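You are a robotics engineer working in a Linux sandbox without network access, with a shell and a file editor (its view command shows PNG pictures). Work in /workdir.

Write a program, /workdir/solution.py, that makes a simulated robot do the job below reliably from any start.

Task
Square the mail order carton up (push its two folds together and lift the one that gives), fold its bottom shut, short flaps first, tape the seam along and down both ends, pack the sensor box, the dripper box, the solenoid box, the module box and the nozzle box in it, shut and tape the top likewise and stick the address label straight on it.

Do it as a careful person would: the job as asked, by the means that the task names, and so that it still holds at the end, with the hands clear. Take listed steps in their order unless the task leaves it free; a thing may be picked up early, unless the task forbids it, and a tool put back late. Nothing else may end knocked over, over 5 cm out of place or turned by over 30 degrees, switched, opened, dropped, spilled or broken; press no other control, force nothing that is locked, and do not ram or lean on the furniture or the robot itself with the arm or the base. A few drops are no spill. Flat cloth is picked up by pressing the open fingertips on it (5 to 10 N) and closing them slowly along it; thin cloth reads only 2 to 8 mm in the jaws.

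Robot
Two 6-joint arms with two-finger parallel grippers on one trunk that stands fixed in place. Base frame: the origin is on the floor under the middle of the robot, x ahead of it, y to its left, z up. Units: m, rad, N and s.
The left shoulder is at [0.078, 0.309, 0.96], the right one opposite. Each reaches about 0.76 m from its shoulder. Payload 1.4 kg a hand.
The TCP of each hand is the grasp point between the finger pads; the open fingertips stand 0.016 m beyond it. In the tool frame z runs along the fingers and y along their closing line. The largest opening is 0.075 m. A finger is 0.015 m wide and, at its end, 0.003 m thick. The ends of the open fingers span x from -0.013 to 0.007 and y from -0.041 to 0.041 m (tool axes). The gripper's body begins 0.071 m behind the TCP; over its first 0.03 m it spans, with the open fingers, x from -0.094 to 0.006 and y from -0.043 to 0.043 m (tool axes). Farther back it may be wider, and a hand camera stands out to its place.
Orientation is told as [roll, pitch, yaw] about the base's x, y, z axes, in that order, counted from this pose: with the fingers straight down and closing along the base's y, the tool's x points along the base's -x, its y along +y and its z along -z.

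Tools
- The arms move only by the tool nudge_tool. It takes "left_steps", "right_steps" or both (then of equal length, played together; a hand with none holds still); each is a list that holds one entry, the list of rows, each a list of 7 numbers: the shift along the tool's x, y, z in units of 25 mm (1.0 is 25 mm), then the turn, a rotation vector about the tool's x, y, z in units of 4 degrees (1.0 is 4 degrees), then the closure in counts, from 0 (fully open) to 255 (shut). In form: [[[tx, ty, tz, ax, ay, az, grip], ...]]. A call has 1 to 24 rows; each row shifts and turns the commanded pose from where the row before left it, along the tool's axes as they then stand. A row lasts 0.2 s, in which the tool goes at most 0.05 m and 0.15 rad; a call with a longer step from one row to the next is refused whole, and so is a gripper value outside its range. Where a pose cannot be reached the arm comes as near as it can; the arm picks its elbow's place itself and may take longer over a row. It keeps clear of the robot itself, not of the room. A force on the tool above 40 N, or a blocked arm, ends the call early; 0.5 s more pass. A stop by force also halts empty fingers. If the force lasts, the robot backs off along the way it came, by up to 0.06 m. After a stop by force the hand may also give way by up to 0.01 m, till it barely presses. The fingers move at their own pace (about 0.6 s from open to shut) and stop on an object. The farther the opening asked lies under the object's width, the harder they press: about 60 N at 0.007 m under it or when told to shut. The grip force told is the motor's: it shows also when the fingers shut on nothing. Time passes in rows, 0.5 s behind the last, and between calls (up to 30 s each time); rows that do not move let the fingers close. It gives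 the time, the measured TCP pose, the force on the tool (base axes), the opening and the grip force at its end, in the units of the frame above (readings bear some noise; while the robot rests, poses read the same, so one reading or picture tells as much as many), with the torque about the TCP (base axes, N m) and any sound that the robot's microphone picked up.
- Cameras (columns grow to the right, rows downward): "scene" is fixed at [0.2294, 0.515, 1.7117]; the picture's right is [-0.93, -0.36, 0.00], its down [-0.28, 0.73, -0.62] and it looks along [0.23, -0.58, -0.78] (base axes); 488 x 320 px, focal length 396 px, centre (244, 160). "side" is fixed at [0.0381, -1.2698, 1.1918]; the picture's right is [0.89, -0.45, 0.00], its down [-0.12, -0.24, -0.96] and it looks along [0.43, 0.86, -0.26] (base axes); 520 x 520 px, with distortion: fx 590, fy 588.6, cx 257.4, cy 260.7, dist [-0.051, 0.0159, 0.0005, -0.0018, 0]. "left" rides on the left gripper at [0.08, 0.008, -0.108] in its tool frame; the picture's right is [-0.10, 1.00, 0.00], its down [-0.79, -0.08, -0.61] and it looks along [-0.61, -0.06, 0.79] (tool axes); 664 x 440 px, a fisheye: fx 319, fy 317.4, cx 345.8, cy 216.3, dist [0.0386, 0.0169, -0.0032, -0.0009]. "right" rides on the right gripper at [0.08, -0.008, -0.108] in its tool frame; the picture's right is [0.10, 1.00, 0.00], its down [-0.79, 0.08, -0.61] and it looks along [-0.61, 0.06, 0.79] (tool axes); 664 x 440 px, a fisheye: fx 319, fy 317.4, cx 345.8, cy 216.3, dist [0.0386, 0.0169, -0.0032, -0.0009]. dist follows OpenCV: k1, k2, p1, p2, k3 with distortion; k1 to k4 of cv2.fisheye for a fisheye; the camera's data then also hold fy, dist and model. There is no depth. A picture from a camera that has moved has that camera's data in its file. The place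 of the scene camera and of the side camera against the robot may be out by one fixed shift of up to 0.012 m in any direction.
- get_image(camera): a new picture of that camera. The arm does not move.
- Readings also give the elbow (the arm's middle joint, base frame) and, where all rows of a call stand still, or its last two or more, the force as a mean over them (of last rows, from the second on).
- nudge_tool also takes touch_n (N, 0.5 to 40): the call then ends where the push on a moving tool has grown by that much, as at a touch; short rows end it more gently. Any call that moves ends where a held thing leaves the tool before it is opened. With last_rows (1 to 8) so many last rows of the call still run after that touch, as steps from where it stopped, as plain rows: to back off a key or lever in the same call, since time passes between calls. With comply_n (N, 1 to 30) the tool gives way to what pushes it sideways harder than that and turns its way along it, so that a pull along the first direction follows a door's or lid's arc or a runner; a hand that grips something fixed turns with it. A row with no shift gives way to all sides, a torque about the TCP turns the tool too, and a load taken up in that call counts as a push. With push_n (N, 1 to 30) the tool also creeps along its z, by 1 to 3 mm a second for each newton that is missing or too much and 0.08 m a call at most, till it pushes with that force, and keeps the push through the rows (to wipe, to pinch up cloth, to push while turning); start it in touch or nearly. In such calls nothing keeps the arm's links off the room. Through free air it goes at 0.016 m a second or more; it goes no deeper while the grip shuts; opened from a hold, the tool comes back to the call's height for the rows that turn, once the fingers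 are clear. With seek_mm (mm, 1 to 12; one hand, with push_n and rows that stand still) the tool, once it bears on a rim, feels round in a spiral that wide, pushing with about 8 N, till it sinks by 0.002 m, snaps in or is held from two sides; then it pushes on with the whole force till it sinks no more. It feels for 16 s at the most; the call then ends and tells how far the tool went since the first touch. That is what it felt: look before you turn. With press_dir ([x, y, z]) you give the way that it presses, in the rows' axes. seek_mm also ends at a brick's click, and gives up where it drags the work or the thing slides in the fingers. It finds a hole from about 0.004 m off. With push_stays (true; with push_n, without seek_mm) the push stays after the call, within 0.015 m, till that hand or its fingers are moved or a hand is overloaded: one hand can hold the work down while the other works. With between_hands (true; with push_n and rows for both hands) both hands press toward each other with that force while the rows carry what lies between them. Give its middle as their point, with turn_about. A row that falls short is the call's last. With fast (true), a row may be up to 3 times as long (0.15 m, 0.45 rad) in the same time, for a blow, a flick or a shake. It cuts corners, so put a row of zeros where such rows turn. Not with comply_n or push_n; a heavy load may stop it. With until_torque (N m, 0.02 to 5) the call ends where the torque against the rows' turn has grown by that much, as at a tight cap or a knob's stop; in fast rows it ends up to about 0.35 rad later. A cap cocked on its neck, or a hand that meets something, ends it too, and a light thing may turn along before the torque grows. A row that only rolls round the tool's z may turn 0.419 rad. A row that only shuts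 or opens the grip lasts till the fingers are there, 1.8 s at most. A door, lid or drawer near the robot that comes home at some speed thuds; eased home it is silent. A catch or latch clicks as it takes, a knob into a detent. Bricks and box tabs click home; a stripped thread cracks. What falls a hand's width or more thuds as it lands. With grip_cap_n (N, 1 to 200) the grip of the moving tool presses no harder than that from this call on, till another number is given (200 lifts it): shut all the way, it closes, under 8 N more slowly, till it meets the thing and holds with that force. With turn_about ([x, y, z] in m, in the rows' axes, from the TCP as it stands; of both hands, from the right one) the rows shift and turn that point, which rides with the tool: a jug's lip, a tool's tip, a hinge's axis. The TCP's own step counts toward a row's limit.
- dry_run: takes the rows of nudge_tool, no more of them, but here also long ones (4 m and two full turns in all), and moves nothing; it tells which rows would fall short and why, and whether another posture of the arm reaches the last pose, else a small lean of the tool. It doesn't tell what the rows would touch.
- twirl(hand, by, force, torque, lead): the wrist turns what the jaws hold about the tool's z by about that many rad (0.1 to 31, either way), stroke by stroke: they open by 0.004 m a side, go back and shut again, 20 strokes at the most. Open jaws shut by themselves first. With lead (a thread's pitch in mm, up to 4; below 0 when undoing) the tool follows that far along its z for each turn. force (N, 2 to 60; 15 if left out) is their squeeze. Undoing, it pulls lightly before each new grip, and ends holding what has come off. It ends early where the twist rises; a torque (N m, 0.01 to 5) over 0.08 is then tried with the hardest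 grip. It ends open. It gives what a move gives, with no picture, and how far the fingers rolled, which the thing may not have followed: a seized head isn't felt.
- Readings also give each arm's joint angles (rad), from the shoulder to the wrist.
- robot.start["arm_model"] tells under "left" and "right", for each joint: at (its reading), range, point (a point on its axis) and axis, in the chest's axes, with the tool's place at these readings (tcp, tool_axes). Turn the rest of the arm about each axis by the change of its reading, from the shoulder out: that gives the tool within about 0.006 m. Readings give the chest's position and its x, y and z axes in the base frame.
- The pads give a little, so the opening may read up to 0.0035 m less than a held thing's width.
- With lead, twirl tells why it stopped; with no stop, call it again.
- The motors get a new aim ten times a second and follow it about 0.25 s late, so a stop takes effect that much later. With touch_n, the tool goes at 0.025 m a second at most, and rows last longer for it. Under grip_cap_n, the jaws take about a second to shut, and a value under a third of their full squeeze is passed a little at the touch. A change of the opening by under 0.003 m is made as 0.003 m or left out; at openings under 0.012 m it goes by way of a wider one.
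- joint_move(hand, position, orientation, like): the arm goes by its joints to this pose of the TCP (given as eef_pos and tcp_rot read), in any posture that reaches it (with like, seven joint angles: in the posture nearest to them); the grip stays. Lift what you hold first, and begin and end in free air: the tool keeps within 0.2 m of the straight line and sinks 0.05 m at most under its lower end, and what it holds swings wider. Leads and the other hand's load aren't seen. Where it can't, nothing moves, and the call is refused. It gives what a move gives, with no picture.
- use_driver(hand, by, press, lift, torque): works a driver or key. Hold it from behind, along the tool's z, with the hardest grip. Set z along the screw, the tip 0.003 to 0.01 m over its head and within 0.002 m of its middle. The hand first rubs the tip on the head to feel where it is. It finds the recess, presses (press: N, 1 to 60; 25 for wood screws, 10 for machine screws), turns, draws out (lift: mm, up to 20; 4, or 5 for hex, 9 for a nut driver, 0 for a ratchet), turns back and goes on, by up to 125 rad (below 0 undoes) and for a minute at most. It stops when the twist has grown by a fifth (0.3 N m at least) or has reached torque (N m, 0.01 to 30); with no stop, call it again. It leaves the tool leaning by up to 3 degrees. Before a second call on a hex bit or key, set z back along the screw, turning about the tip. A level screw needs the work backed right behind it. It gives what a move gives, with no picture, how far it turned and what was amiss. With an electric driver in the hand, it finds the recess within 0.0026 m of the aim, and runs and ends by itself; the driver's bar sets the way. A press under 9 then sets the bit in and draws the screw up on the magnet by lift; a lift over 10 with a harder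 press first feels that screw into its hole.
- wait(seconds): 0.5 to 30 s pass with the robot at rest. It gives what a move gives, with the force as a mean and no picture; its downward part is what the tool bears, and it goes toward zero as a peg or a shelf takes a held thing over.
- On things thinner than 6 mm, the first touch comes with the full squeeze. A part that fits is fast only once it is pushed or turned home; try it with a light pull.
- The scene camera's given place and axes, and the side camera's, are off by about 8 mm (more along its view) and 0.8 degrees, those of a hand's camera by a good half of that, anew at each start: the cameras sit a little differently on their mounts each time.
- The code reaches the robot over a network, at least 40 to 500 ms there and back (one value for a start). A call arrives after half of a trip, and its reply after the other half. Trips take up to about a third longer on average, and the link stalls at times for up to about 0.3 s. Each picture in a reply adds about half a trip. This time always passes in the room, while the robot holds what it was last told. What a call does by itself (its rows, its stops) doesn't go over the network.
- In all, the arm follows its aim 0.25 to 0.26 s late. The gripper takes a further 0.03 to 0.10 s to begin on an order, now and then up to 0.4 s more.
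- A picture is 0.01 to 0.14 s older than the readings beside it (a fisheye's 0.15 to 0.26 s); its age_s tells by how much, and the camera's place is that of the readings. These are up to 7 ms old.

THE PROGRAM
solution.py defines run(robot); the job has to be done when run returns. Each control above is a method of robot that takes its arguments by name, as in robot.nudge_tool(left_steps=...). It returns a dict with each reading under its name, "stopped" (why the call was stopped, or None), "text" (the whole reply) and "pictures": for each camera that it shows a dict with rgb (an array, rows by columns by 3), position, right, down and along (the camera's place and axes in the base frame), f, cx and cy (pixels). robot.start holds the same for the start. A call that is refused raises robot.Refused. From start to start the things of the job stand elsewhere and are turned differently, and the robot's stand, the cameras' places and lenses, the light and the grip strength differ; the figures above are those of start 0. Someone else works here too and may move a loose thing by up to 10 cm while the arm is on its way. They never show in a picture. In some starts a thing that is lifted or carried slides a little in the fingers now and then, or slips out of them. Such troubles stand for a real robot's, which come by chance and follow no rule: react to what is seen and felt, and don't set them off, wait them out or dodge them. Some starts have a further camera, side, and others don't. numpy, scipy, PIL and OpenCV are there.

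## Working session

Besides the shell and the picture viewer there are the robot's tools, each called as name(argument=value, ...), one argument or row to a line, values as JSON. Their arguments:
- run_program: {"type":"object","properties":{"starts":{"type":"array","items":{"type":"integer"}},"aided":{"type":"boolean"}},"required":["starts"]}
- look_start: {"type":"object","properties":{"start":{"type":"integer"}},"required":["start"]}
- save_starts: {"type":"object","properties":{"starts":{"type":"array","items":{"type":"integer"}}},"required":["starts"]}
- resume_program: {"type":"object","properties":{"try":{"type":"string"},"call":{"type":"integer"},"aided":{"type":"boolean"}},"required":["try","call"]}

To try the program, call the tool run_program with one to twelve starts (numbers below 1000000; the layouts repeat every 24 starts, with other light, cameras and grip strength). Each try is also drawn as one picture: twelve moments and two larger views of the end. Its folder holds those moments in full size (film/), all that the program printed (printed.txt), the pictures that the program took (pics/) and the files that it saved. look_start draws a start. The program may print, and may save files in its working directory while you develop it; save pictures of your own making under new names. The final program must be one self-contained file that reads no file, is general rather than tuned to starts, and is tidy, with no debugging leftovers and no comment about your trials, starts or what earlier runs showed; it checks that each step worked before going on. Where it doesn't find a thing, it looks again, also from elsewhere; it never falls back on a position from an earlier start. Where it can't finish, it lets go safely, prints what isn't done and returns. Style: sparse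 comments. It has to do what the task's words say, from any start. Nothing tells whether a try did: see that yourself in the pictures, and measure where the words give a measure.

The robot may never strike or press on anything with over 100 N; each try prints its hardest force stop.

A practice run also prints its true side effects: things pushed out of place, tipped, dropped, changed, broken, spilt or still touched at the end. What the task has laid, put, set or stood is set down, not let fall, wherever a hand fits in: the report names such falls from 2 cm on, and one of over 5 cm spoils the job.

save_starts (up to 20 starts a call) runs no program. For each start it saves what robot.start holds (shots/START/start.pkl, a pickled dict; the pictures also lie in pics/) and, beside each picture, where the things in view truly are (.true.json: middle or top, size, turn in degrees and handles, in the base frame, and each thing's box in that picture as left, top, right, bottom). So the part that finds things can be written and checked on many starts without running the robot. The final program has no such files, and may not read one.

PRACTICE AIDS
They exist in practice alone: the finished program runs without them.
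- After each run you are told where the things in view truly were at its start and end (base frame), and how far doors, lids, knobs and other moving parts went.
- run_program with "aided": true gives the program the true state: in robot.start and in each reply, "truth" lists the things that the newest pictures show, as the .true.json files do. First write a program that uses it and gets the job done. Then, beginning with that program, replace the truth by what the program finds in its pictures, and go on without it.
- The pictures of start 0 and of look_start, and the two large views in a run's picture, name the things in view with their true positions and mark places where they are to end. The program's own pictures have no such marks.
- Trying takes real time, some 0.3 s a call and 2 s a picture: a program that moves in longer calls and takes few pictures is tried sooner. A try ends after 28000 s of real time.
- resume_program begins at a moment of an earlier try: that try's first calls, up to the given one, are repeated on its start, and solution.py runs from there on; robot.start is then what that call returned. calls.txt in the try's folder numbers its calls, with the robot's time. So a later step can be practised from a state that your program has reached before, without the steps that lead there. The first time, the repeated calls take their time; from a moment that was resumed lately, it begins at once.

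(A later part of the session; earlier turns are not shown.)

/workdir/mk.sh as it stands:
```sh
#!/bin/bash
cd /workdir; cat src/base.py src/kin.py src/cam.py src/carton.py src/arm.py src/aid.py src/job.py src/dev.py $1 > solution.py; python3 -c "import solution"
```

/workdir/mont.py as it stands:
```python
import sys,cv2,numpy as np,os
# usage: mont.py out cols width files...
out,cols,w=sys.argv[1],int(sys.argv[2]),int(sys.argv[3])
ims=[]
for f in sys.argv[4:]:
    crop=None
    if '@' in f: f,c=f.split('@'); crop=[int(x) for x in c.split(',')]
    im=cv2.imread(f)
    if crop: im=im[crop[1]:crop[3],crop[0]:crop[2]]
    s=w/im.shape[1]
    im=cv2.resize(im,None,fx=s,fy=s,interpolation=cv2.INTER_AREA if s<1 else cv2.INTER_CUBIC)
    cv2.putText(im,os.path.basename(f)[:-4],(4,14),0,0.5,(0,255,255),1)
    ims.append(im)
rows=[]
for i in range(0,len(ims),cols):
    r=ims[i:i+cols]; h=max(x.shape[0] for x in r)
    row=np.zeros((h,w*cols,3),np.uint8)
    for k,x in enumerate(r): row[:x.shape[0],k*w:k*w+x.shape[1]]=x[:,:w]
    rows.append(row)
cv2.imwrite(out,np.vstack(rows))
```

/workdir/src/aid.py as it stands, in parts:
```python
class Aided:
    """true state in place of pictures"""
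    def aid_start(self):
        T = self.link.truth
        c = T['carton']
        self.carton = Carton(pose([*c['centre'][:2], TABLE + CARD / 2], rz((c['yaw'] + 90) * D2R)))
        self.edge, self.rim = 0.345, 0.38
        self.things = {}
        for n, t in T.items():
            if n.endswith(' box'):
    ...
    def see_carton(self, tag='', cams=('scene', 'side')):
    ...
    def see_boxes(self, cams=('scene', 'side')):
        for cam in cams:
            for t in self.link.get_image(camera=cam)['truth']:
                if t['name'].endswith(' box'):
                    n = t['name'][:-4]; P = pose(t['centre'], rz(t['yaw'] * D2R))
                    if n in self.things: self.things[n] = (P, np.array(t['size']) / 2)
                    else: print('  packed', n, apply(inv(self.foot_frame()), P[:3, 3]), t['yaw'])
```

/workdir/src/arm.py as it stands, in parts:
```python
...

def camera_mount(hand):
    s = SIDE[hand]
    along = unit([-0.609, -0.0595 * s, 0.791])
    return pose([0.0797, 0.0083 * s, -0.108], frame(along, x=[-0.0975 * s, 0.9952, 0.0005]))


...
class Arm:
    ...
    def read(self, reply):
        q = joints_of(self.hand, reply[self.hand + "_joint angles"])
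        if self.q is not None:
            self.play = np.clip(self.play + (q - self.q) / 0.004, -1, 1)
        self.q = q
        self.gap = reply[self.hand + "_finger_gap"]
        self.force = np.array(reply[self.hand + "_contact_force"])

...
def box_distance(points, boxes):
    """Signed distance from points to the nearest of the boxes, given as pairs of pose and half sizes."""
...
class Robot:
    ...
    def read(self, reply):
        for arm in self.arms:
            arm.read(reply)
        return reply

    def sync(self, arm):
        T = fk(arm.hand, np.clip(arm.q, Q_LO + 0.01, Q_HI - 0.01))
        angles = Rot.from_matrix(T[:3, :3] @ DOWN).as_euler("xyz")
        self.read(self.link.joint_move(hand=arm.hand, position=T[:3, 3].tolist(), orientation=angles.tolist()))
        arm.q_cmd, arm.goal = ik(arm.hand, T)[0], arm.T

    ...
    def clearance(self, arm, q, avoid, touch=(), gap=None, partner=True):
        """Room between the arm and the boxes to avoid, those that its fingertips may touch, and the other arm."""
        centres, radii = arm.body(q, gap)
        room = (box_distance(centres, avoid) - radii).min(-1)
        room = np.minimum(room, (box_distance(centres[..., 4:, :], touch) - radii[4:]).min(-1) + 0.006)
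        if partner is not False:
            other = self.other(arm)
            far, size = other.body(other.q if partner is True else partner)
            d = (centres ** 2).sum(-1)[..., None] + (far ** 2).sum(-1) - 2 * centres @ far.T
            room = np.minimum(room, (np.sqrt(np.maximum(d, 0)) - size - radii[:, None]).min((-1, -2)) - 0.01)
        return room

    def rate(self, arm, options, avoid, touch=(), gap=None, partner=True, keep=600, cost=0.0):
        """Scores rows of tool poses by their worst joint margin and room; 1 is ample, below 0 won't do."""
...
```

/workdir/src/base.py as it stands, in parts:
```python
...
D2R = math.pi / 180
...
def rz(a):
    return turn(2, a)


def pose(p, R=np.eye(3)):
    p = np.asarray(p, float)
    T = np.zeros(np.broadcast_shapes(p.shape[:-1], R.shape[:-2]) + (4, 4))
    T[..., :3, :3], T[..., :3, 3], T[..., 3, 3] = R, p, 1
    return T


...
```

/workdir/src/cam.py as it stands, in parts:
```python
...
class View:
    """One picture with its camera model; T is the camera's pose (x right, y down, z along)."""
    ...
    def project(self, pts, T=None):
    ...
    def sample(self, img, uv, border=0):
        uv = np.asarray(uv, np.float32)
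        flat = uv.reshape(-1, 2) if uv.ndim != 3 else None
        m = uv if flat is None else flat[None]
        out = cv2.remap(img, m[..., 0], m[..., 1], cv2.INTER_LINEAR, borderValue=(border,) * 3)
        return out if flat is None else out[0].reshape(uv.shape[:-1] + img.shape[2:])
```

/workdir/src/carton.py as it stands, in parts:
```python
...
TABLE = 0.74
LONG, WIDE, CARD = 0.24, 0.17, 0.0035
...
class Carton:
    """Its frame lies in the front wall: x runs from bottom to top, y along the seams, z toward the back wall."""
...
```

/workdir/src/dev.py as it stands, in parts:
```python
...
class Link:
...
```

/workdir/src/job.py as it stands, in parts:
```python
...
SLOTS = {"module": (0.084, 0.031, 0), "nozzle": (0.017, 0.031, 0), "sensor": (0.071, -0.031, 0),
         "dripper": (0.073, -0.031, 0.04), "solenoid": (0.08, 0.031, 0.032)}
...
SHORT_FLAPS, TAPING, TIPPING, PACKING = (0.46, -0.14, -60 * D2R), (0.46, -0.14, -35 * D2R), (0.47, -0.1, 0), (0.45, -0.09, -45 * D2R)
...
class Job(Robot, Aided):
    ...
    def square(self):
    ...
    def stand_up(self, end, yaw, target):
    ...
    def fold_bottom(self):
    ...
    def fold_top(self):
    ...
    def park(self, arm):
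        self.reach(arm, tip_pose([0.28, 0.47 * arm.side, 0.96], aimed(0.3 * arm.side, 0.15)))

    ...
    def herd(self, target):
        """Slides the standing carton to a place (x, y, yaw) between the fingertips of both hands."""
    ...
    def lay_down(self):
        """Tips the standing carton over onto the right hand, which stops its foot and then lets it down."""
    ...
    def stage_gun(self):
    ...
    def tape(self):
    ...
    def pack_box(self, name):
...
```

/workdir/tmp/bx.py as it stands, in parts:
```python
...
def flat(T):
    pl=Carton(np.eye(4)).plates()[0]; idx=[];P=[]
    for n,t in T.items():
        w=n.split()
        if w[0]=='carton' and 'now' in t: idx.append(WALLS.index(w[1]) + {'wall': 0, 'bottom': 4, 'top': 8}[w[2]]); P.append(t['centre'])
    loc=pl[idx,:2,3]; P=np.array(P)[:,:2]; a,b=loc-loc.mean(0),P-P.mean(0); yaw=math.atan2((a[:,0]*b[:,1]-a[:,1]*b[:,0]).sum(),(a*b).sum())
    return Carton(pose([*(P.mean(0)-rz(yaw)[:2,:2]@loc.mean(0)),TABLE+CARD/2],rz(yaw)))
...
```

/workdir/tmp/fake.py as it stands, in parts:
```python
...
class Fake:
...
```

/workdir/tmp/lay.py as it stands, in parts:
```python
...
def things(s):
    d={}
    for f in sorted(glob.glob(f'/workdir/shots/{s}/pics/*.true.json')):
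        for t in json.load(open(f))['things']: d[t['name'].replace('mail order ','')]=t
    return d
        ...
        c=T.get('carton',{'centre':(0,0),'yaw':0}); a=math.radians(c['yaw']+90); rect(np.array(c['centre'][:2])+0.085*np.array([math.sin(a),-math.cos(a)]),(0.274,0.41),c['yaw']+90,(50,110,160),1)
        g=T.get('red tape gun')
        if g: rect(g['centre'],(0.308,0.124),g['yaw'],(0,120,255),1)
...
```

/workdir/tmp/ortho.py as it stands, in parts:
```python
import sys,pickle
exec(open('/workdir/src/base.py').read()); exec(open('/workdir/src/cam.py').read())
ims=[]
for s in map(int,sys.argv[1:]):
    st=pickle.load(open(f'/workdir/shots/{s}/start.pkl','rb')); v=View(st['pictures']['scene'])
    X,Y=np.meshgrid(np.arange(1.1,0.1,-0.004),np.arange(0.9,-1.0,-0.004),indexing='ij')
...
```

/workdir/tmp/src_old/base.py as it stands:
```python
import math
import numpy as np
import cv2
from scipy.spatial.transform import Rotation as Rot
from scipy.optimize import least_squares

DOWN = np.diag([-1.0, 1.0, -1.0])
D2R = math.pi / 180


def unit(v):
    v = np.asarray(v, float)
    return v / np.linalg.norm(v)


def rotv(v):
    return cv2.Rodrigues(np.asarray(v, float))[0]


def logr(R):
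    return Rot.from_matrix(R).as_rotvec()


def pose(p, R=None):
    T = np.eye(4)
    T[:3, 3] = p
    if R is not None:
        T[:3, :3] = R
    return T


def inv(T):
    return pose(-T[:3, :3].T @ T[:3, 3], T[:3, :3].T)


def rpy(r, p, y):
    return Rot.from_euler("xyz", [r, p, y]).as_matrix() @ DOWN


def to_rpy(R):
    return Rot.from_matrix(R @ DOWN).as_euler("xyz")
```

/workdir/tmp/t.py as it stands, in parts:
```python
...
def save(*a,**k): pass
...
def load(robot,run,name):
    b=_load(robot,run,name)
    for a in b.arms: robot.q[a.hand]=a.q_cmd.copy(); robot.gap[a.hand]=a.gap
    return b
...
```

run_program(
  starts=[0],
  aided=true,
)

```text
start 0: the program crashed; ended at 174 s after 88 calls; force stops 0; side effects: none; picture: runs/052_start0/film.png
truly, at the start (base frame, m): mail order carton middle [0.53, -0.195, 0.742], turned -90.0 degrees; sensor box middle [0.725, -0.097, 0.76], turned -152.0 degrees; mail order carton inside top [0.485, -0.195, 0.828], turned -90.0 degrees; dripper box middle [0.408, 0.034, 0.757], turned 169.0 degrees; solenoid box middle [0.668, 0.163, 0.76], turned 23.0 degrees; module box middle [0.424, 0.176, 0.756], turned -95.0 degrees; nozzle box middle [0.62, -0.018, 0.755], turned 13.0 degrees; address label middle [0.705, 0.045, 0.815], turned -90.0 degrees; mail order carton front bottom flap middle [0.436, -0.195, 0.742], turned to 0.0 degrees (shut 90.0, open 0.0); mail order carton left bottom flap middle [0.44, -0.16, 0.749], turned to 0.0 degrees (shut 90.0, open 0.0); mail order carton back bottom flap middle [0.436, -0.365, 0.752], turned to 0.0 degrees (shut 90.0, open 0.0); mail order carton left wall middle [0.53, -0.16, 0.749], turned to 2.0 degrees (shut 90.0, open 0.0); mail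 order carton right bottom flap middle [0.44, -0.4, 0.745], turned to -0.0 degrees (shut 90.0, open 0.0); mail order carton back wall middle [0.53, -0.365, 0.752], turned to 178.0 degrees (shut 90.0, open 0.0); mail order carton right wall middle [0.53, -0.4, 0.745], turned to 2.0 degrees (shut 90.0, open 0.0); mail order carton left top flap middle [0.62, -0.16, 0.749], turned to 0.0 degrees (shut 90.0, open 0.0)
truly, at the end (base frame, m): mail order carton middle [0.537, -0.163, 0.742], turned -92.0 degrees; sensor box middle [0.541, 0.17, 0.76], turned -166.0 degrees; mail order carton inside top [0.493, -0.161, 0.829], turned -92.0 degrees; dripper box middle [0.409, 0.322, 0.757], turned -176.0 degrees; solenoid box middle [0.541, 0.328, 0.76], turned -178.0 degrees; module box middle [0.424, 0.176, 0.756], turned -95.0 degrees; nozzle box middle [0.613, 0.249, 0.755], turned 146.0 degrees; address label middle [0.705, 0.045, 0.815], turned -90.0 degrees; mail order carton front bottom flap middle [0.444, -0.159, 0.742], turned to -0.3 degrees (shut 90.0, open 0.0); mail order carton right wall middle [0.529, -0.368, 0.745], turned to 2.0 degrees (shut 90.0, open 0.0); mail order carton right bottom flap middle [0.439, -0.364, 0.745], turned to -0.4 degrees (shut 90.0, open 0.0); mail order carton back wall middle [0.53, -0.333, 0.752], turned to 178.0 degrees (shut 90.0, open 0.0); mail order carton left bottom flap middle [0.449, -0.124, 0.75], turned to -0.7 degrees (shut 90.0, open 0.0); mail order carton back bottom flap middle [0.437, -0.329, 0.753], turned to -0.9 degrees (shut 90.0, open 0.0); mail order carton right top flap middle [0.619, -0.371, 0.745], turned to 0.1 degrees (shut 90.0, open 0.0); mail order carton back top flap middle [0.624, -0.336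, 0.751], turned to 0.1 degrees (shut 90.0, open 0.0)
truly, parts that move: mail order carton front bottom flap turns from 90 (shut) to 0 (open) degrees: 0 at the start, -0.3 to 0 on the way, -0.3 at the end; mail order carton left bottom flap turns from 90 (shut) to 0 (open) degrees: 0 at the start, -0.7 to 0.3 on the way, -0.7 at the end; mail order carton back bottom flap turns from 90 (shut) to 0 (open) degrees: 0 at the start, -0.9 to 0 on the way, -0.9 at the end; mail order carton left wall turns from 90 (shut) to 0 (open) degrees: 2 at the start, 2 to 3.8 on the way, 3.6 at the end; mail order carton right bottom flap turns from 90 (shut) to 0 (open) degrees: -0 at the start, -0.4 to -0 on the way, -0.4 at the end; mail order carton back wall turns from 90 (shut) to 0 (open) degrees: 178 at the start, 176.2 to 178 on the way, 178 at the end; mail order carton right wall turns from 90 (shut) to 0 (open) degrees: 2 at the start, 2 to 3.8 on the way, 2 at the end; mail order carton left top flap turns from 90 (shut) to 0 (open) degrees: 0 at the start, 0 to 0 on the way, 0 at the end
restage solenoid left 0.73 [0. 0.]
took solenoid 0.064 [-0.9 -0.8 -3.4]
   to [0.54  0.325]
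restage dripper left 1.0 [0. 0.]
took dripper 0.0473 [ 0.1 -0.4 -3.5]
   to [0.415 0.325]
restage nozzle right 1.0 [0. 0.]
took nozzle 0.039 [-1.9 -0.1 -3.7]
   to [0.515 0.1  ]
restage sensor right 0.32 [0. 0.]
took sensor 0.0493 [ 2.6  1.1 -3.3]
   to [0.54  0.175]
restage nozzle left 1.0 [0. 0.]
took nozzle 0.0589 [ 0.3  0.6 -3.2]
   to [0.615 0.25 ]
checkpoint clear call 66
ramp 67.78557080977265 50.0 50.0 45.0
stopped: None ["left hand out of reach, approached as far as the arm can: row 4 (row 4: the arm would meet the robot's body; short by 0.004 m and 0.017 rad)"]
[88 174s] square mid [ 0.534 -0.248  0.747] X [ 1.   -0.04 -0.  ] Y [ 0.04  1.   -0.  ] shear 2 flaps [ 0  0 -1 -1] [0 0 0 0]
   tight standing the carton up left -1.57 0.01
Traceback (most recent call last):
  File "solution.py", line 1539, in run
    b.square(); b.stand_up(0,28*D2R,(0.455,-0.12)); save(b,'up')
                ~~~~~~~~~~^^^^^^^^^^^^^^^^^^^^^^^^
  File "solution.py", line 858, in stand_up
    way = ways[self.choose(L, ways, self.fixed(), gap=0.03, partner=False, cost=20.0 * ~fits + 10 * np.abs(along), what="standing the carton up")]
               ~~~~~~~~~~~^^^^^^^^^^^^^^^^^^^^^^^^^^^^^^^^^^^^^^^^^^^^^^^^^^^^^^^^^^^^^^^^^^^^^^^^^^^^^^^^^^^^^^^^^^^^^^^^^^^^^^^^^^^^^^^^^^^^^^^
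  File "solution.py", line 620, in choose
    raise Failed("the %s arm has no posture for %s" % (arm.hand, what))
<run_path>.Failed: the left arm has no posture for standing the carton up
```

```bash
cd /workdir && tail -25 runs/052_start0/calls.txt | cut -c1-200; python3 mont.py tmp/m.png 3 520 shots/0/pics/*side.png shots/4/pics/*side.png shots/12/pics/*side.png 2>&1 | tail -1; ls shots/0/pics; ls runs/052_start0/film
```

```text
64 124.4 s get_image
65 124.5 s get_image
66 124.7 s get_image
67 128.3 s nudge_tool
68 133.8 s nudge_tool
69 136.4 s nudge_tool
70 138.9 s nudge_tool
71 139.9 s nudge_tool
72 141.1 s nudge_tool
73 142.1 s nudge_tool
74 144.1 s nudge_tool
75 145.6 s nudge_tool
76 146.4 s joint_move
77 147.2 s nudge_tool
78 148.4 s nudge_tool
79 150.0 s nudge_tool
80 151.8 s nudge_tool
81 153.6 s nudge_tool
82 155.4 s nudge_tool
83 159.3 s nudge_tool
84 167.9 s wait
85 170.7 s nudge_tool
86 173.6 s nudge_tool
87 173.7 s get_image
88 173.8 s get_image
000_left.json
000_left.png
000_left.true.json
000_right.json
000_right.png
000_right.true.json
000_scene.json
000_scene.png
000_scene.true.json
000_side.json
000_side.png
000_side.true.json
00_0s.png
01_17s.png
02_32s.png
03_44s.png
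04_60s.png
05_71s.png
06_91s.png
07_107s.png
08_124s.png
09_134s.png
10_159s.png
11_174s.png
```

View /workdir/runs/052_start0/film.png

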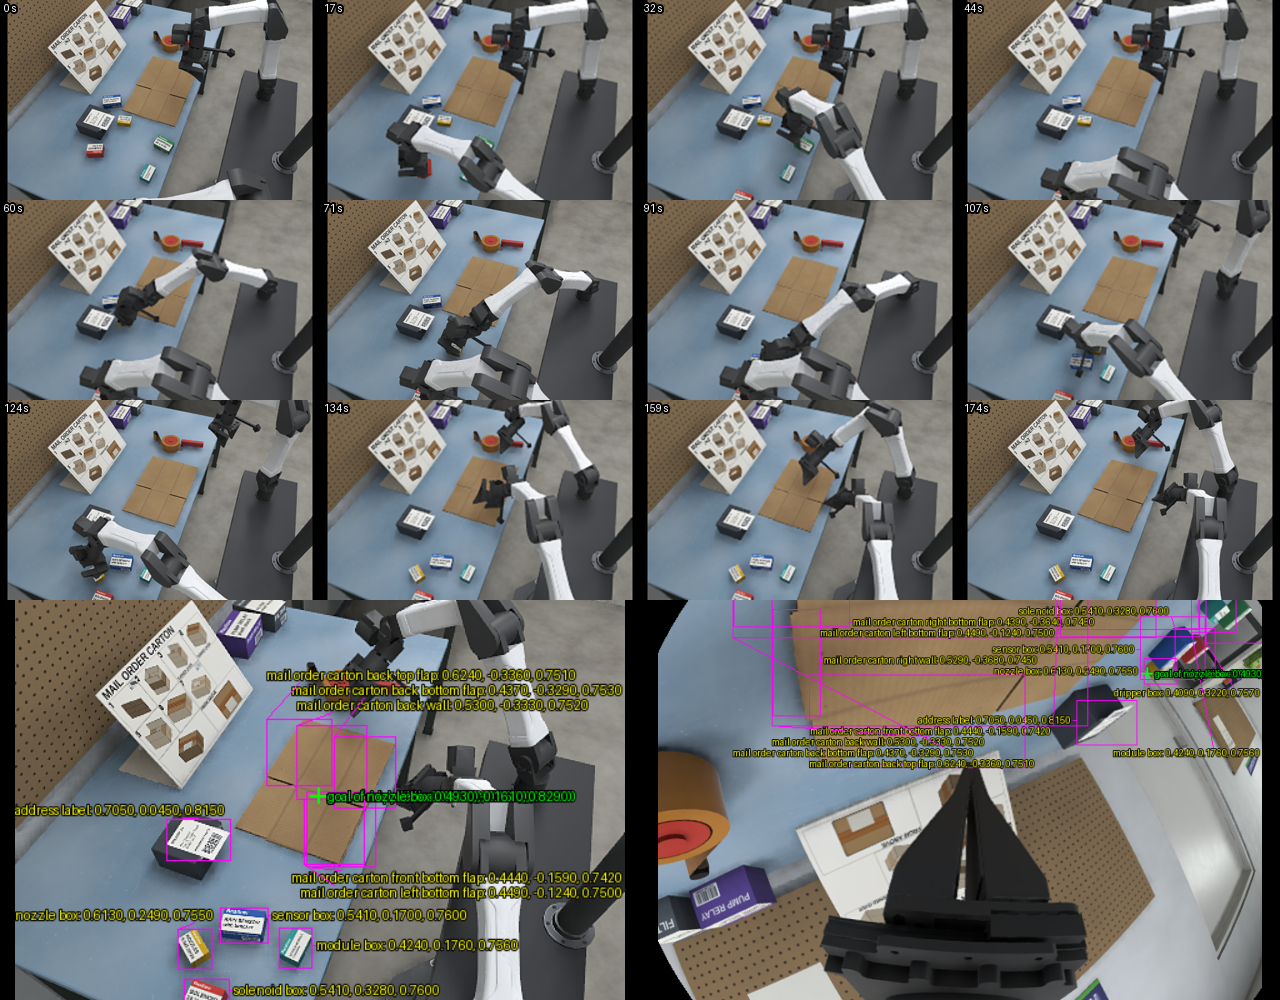

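```bash
cd /workdir && cat > tmp/ortho2.py <<'E'
import sys,pickle
exec(open('/workdir/src/base.py').read()); exec(open('/workdir/src/cam.py').read())
ims=[]
for s in map(int,sys.argv[1:]):
    st=pickle.load(open(f'/workdir/shots/{s}/start.pkl','rb')); v=View(st['pictures']['scene'])
    X,Y=np.meshgrid(np.arange(0.4,-0.3,-0.003),np.arange(0.7,-0.7,-0.003),indexing='ij')
    im=v.sample(v.rgb,v.project(np.stack([X,Y,0*X+0.893],-1)))[...,::-1].copy()
    for x in np.arange(-0.2,0.4,0.1):
        for y in np.arange(-0.6,0.7,0.1): cv2.circle(im,(int((0.7-y)/0.003),int((0.4-x)/0.003)),3 if abs(y)<1e-6 or abs(x)<1e-6 else 1,(0,255,255),-1)
    cv2.putText(im,str(s),(4,14),0,0.5,(0,255,255)); ims.append(im)
cv2.imwrite('/workdir/tmp/m2.png',np.vstack([np.hstack(ims[i:i+3]) for i in range(0,len(ims),3)]))
E
python3 tmp/ortho2.py 0 3 22 1 9 5; python3 -c "
import cv2,numpy as np
a=cv2.imread('/workdir/tmp/m2.png');b=cv2.imread('/workdir/tmp/m.png'); b=cv2.resize(b,(a.shape[1],int(b.shape[0]*a.shape[1]/b.shape[1]))); cv2.imwrite('/workdir/tmp/m.png',np.vstack([a,b]))"
```

```text
(no output)
```

View /workdir/tmp/m.png

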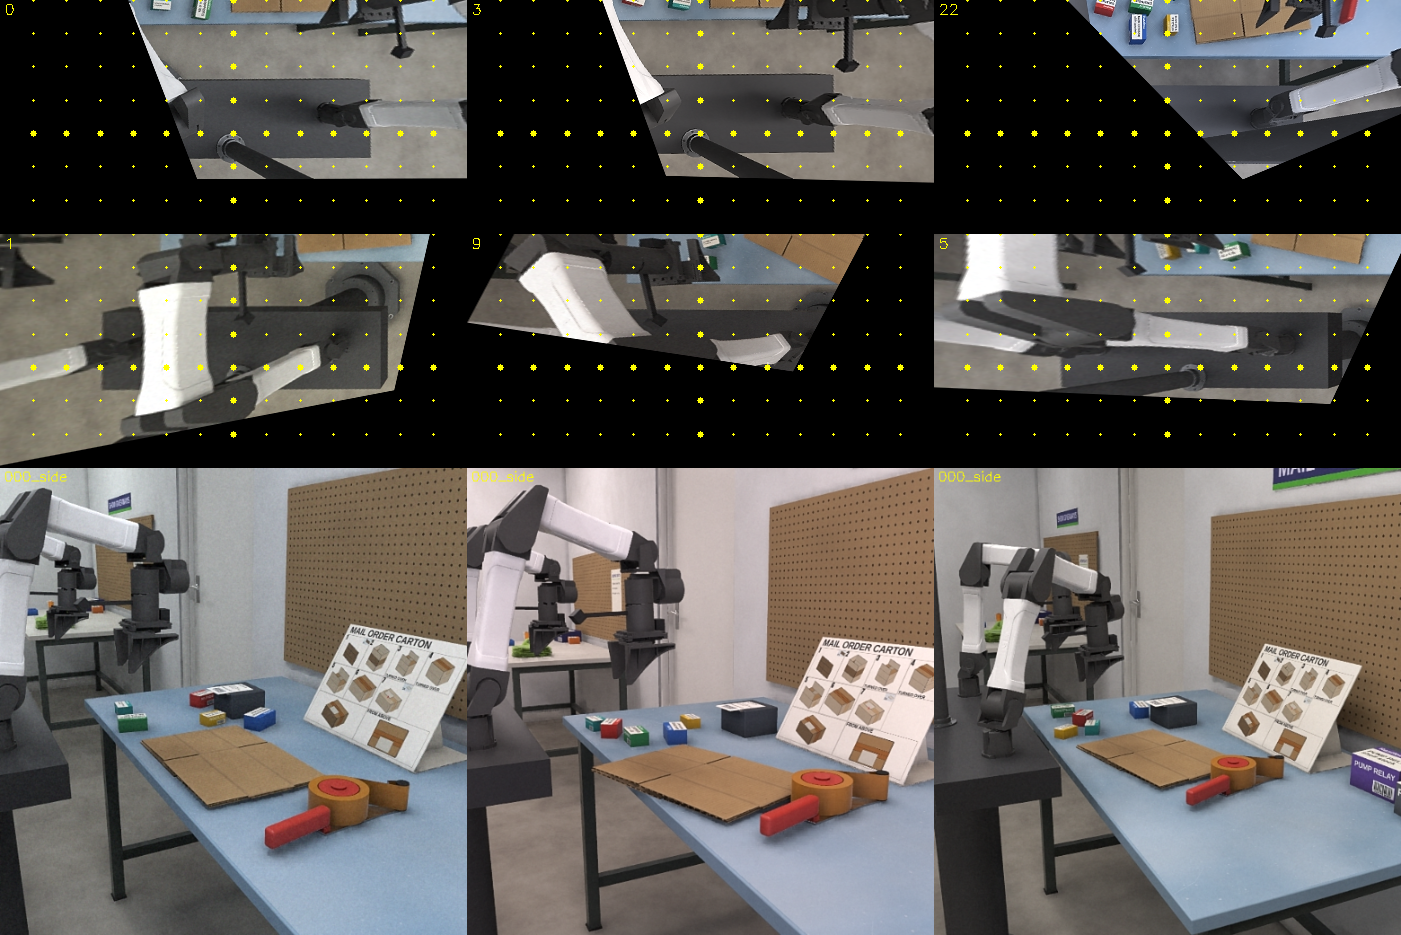

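```bash
cd /workdir && python3 - <<'E'
s=open('src/arm.py').read()
s=s.replace('''        room = (box_distance(centres, avoid) - radii).min(-1)
''','''        room = (box_distance(centres, avoid) - radii).min(-1)
        room = np.minimum(room, (box_distance(centres[..., :-3, :], TRUNK) - radii[:-3]).min(-1))
''')
s=s.replace('''

def camera_mount(hand):''','''TRUNK = [(pose([0.045, 0, 0.865]), np.array([0.13, 0.425, 0.045])), (pose([-0.04, 0, 1.3]), np.array([0.05, 0.05, 0.45]))]


def camera_mount(hand):''')
open('src/arm.py','w').write(s)
E
cat > exp20.py <<'E'
def run(robot):
    b=load(robot,52,'clear'); L,R=b.arms
    b.square(); b.stand_up(0,28*D2R,(0.455,-0.12)); save(b,'up')
    b.fold_bottom(); assert b.carton.flaps[0].min()>40*D2R; save(b,'long')
    b.park(L); b.stage_gun(); b.tape(); save(b,'taped')
    b.herd(TIPPING); b.lay_down(); b.stand_up(1,PACKING[2]-math.pi/2,PACKING[:2]); b.park(R); b.see_boxes(); save(b,'flipped')
    for n in SLOTS:
        b.pack_box(n); b.see_carton('pk'+n); b.see_boxes(('scene',)); save(b,n)
    b.fold_top(); save(b,'top')
E
./mk.sh exp20.py; cat > tmp/sq.py <<'E'
import sys
exec(open('/workdir/tmp/bx.py').read().split('for s in map')[0])
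for s in range(24):
    f=Fake(s); b=Job(Link(f)); [b.sync(a) for a in b.arms]
    T=b.link.truth; T.setdefault('carton',{'centre':[0,0],'yaw':0}); b.aid_start(); b.carton=flat(T); b.gun=None
    g=T.get('red tape gun')
    if g: b.gun=pose(g['centre'],rz(g['yaw']*D2R))
    b.edge=min(0.345,min(v[0][0,3] for v in b.things.values())-0.04); b.things={k:v for k,v in b.things.items() if k not in SLOTS}
    out=io.StringIO(); t=time.time()
    with contextlib.redirect_stdout(out):
        try:
            b.square(); b.carton.shear=math.pi/2; b.stand_up(0,28*D2R,(0.455,-0.12))
        except Exception as e: print('FAIL',repr(e))
    print(s,flat(T).T[:2,3].round(2),round(math.atan2(flat(T).T[1,0],flat(T).T[0,0])/D2R),' | '.join(l.strip()[:60] for l in out.getvalue().split('\n') if l and 'ramp' not in l))
E
python3 tmp/sq.py
```

```text
0 [ 0.53 -0.2 ] 0 tight standing the carton up left 0.36 0.07
1 [ 0.48 -0.2 ] 5 tight standing the carton up left -2.39 0.1 | FAIL Failed('the left arm has no posture for standing the ca
2 [ 0.5  -0.17] 8 tight standing the carton up left -1.58 0.13 | FAIL Failed('the left arm has no posture for standing the ca
3 [ 0.53 -0.25] 0 
4 [ 0.46 -0.24] 18 tight holding the lower layer left -0.14 0.05 | tight lifting the fold right 0.4 0.08 | tight standing the carton up left -2.49 0.04 | FAIL Failed('the left arm has no posture for standing the ca
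5 [ 0.53 -0.21] -11 tight standing the carton up left 0.51 0.1
6 [ 0.46 -0.13] 31 tight holding the lower layer left 0.13 0.03 | tight standing the carton up left -2.48 0.04 | FAIL Failed('the left arm has no posture for standing the ca
7 [ 0.4  -0.12] 15 tight holding the lower layer left -1.46 0.79 | FAIL Failed('the left arm has no posture for holding the low
8 [ 0.37 -0.13] 10 tight holding the lower layer left -3.45 0.16 | FAIL Failed('the left arm has no posture for holding the low
9 [ 0.5  -0.16] -26 tight standing the carton up left 0.1 0.02
10 [ 0.53 -0.22] 8 tight standing the carton up left -0.11 0.3
11 [ 0.46 -0.1 ] -3 tight holding the lower layer left 0.17 0.98 | tight standing the carton up left -9.91 -0.18 | FAIL Failed('the left arm has no posture for standing the ca
12 [ 0.47 -0.06] 13 tight standing the carton up left -2.63 -0.1 | FAIL Failed('the left arm has no posture for standing the ca
13 [ 0.48 -0.1 ] 0 tight holding the lower layer left 0.52 0.4 | tight standing the carton up left -9.74 -0.15 | FAIL Failed('the left arm has no posture for standing the ca
14 [ 0.53 -0.2 ] 0 tight standing the carton up left 0.36 0.07
15 [ 0.48 -0.15] 0 tight standing the carton up left -2.16 -0.09 | FAIL Failed('the left arm has no posture for standing the ca
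16 [ 0.48 -0.05] 0 tight holding the lower layer left 0.52 0.78 | tight standing the carton up left -10.38 -0.28 | FAIL Failed('the left arm has no posture for standing the ca
17 [ 0.48 -0.2 ] 0 tight holding the lower layer left 0.57 0.19 | tight standing the carton up left -1.84 0.04 | FAIL Failed('the left arm has no posture for standing the ca
18 [ 0.47 -0.14] 13 tight holding the lower layer left 0.6 0.14 | tight standing the carton up left -2.59 0.04 | FAIL Failed('the left arm has no posture for standing the ca
19 [ 0.41 -0.22] -3 tight holding the lower layer left -0.59 0.65 | FAIL Failed('the left arm has no posture for holding the low
20 [ 0.48 -0.22] 2 tight standing the carton up left -1.68 0.12 | FAIL Failed('the left arm has no posture for standing the ca
21 [ 0.5  -0.22] 8 tight holding the lower layer left 0.51 0.1 | tight standing the carton up left -1.2 0.29 | FAIL Failed('the left arm has no posture for standing the ca
22 [ 0.5  -0.27] 7 tight holding the lower layer left 0.57 0.11 | tight standing the carton up left -1.41 0.38 | FAIL Failed('the left arm has no posture for standing the ca
23 [ 0.37 -0.18] 18 tight holding the lower layer left -3.43 0.06 | FAIL Failed('the left arm has no posture for holding the low
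```

```bash
cd /workdir && cat > tmp/sq2.py <<'E'
import sys
exec(open('/workdir/tmp/bx.py').read().split('for s in map')[0])
sc=[]
def choose(self, arm, options, avoid, touch=(), gap=None, partner=True, cost=0.0, what="a move"):
    score = self.rate(arm, options, avoid, touch, gap, partner, cost=cost); k = np.argmax(score - cost - 10 * (score < -0.3))
    sc.append(score[k]-20*(np.broadcast_to(cost,score.shape)[k]>15)); return k
Job.choose=choose
class Stop(Exception): pass
def stop(*a,**k): raise Stop
Job.reach_both=Job.clear_of=stop
f=Fake(0); b=Job(Link(f)); b.edge=0.3; b.things={}; b.gun=None
for yaw in (-20,-10,0,10,20):
  print('yaw',yaw)
  for x in (0.5,0.53,0.56,0.59):
    row=[]
    for y in (-0.05,-0.12,-0.19,-0.26):
        b.carton=Carton(pose([x,y,TABLE+CARD/2],rz(yaw*D2R))); sc.clear()
        with contextlib.redirect_stdout(io.StringIO()):
            try: b.square()
            except Stop: pass
            b.carton.shear=math.pi/2
            for ty,tg in ((20,(0.47,-0.12)),(40,(0.47,-0.12)),(30,(0.48,-0.16))):
                try: b.stand_up(0,ty*D2R,tg)
                except Stop: pass
        row.append('%4.1f %4.1f %4.1f(%d)'%(sc[0],sc[1],max(sc[2:]),np.argmax(sc[2:])))
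    print('  ',x,' | '.join(row))
E
python3 tmp/sq2.py
```

```text
yaw -20
   0.5  1.0  0.8 -29.9(0) |  1.0  0.9 -20.5(0) |  1.0  0.9 -19.8(0) |  1.0  0.9  0.8(1)
   0.53  1.0  0.8 -20.5(0) |  1.0  0.9 -20.1(0) |  1.0  0.9  0.4(0) |  1.0  0.9  1.0(0)
   0.56  1.0  0.9 -20.0(0) |  1.0  0.9  0.3(0) |  1.0  0.9  0.8(0) |  1.0  0.9  1.0(0)
   0.59  1.0  0.9  0.5(0) |  1.0  0.9  0.8(0) |  1.0  0.9  1.0(0) |  1.0  1.0  1.0(0)
yaw -10
   0.5  1.0  0.9 -30.4(0) |  0.9  0.9 -29.7(0) |  0.9  1.0 -19.9(0) |  1.0  1.0  0.7(0)
   0.53  1.0  0.9 -29.9(0) |  1.0  1.0 -20.2(0) |  1.0  1.0  0.3(0) |  1.0  1.0  1.0(1)
   0.56  1.0  0.9 -20.5(0) |  1.0  0.9 -19.9(0) |  1.0  0.9  0.6(1) |  1.0  0.9  1.0(0)
   0.59  1.0  0.9 -20.0(0) |  1.0  0.9  0.3(0) |  1.0  0.9  1.0(1) |  0.9  0.9  1.0(0)
yaw 0
   0.5  1.0  0.8 -30.1(1) |  1.0  1.0 -21.1(0) |  1.0  1.0 -20.8(0) |  0.6  0.9 -20.4(0)
   0.53  1.0  0.9 -29.9(0) |  1.0  1.0 -20.1(0) |  1.0  1.0 -19.2(1) |  0.7  1.0  1.0(0)
   0.56  1.0  0.9 -20.5(0) |  1.0  1.0 -19.7(1) |  1.0  1.0  0.9(1) |  1.0  1.0  1.0(0)
   0.59  1.0  1.0 -20.3(0) |  1.0  1.0  0.4(1) |  1.0  1.0  1.0(1) |  1.0  0.6  1.0(0)
yaw 10
   0.5  1.0  1.0 -22.6(1) |  1.0  1.0 -22.1(0) |  1.0  1.0 -21.8(0) | -0.3  0.8 -21.5(0)
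   0.53  1.0  1.0 -22.1(1) |  1.0  1.0 -20.5(0) |  1.0  1.0 -20.1(0) |  0.3  0.9 -19.8(0)
   0.56  1.0  1.0 -20.2(0) |  1.0  1.0 -19.5(0) |  1.0  0.3  0.9(0) |  0.4  0.5  1.0(0)
   0.59  1.0  1.0 -19.9(0) |  1.0  1.0  0.7(1) |  0.9 -0.2  1.0(0) |  0.2  0.4  1.0(0)
yaw 20
   0.5  1.0  1.0 -22.6(1) |  0.9  1.0 -22.5(1) |  0.5  0.6 -22.5(1) | -0.3 -0.5 -22.2(0)
   0.53  1.0  1.0 -21.6(0) |  0.9  0.2 -21.2(0) |  0.7  0.6 -20.9(0) | -0.3 -10.3 -20.6(0)
   0.56  1.0  0.6 -19.9(0) |  1.0  0.8 -19.5(0) |  0.7 -0.1 -19.1(1) | -0.5 -11.0 -19.3(0)
   0.59  1.0 -0.2  0.4(1) |  1.0  0.9  0.8(1) |  0.3 -0.4  1.0(0) | -0.4 -11.8  1.0(0)
```

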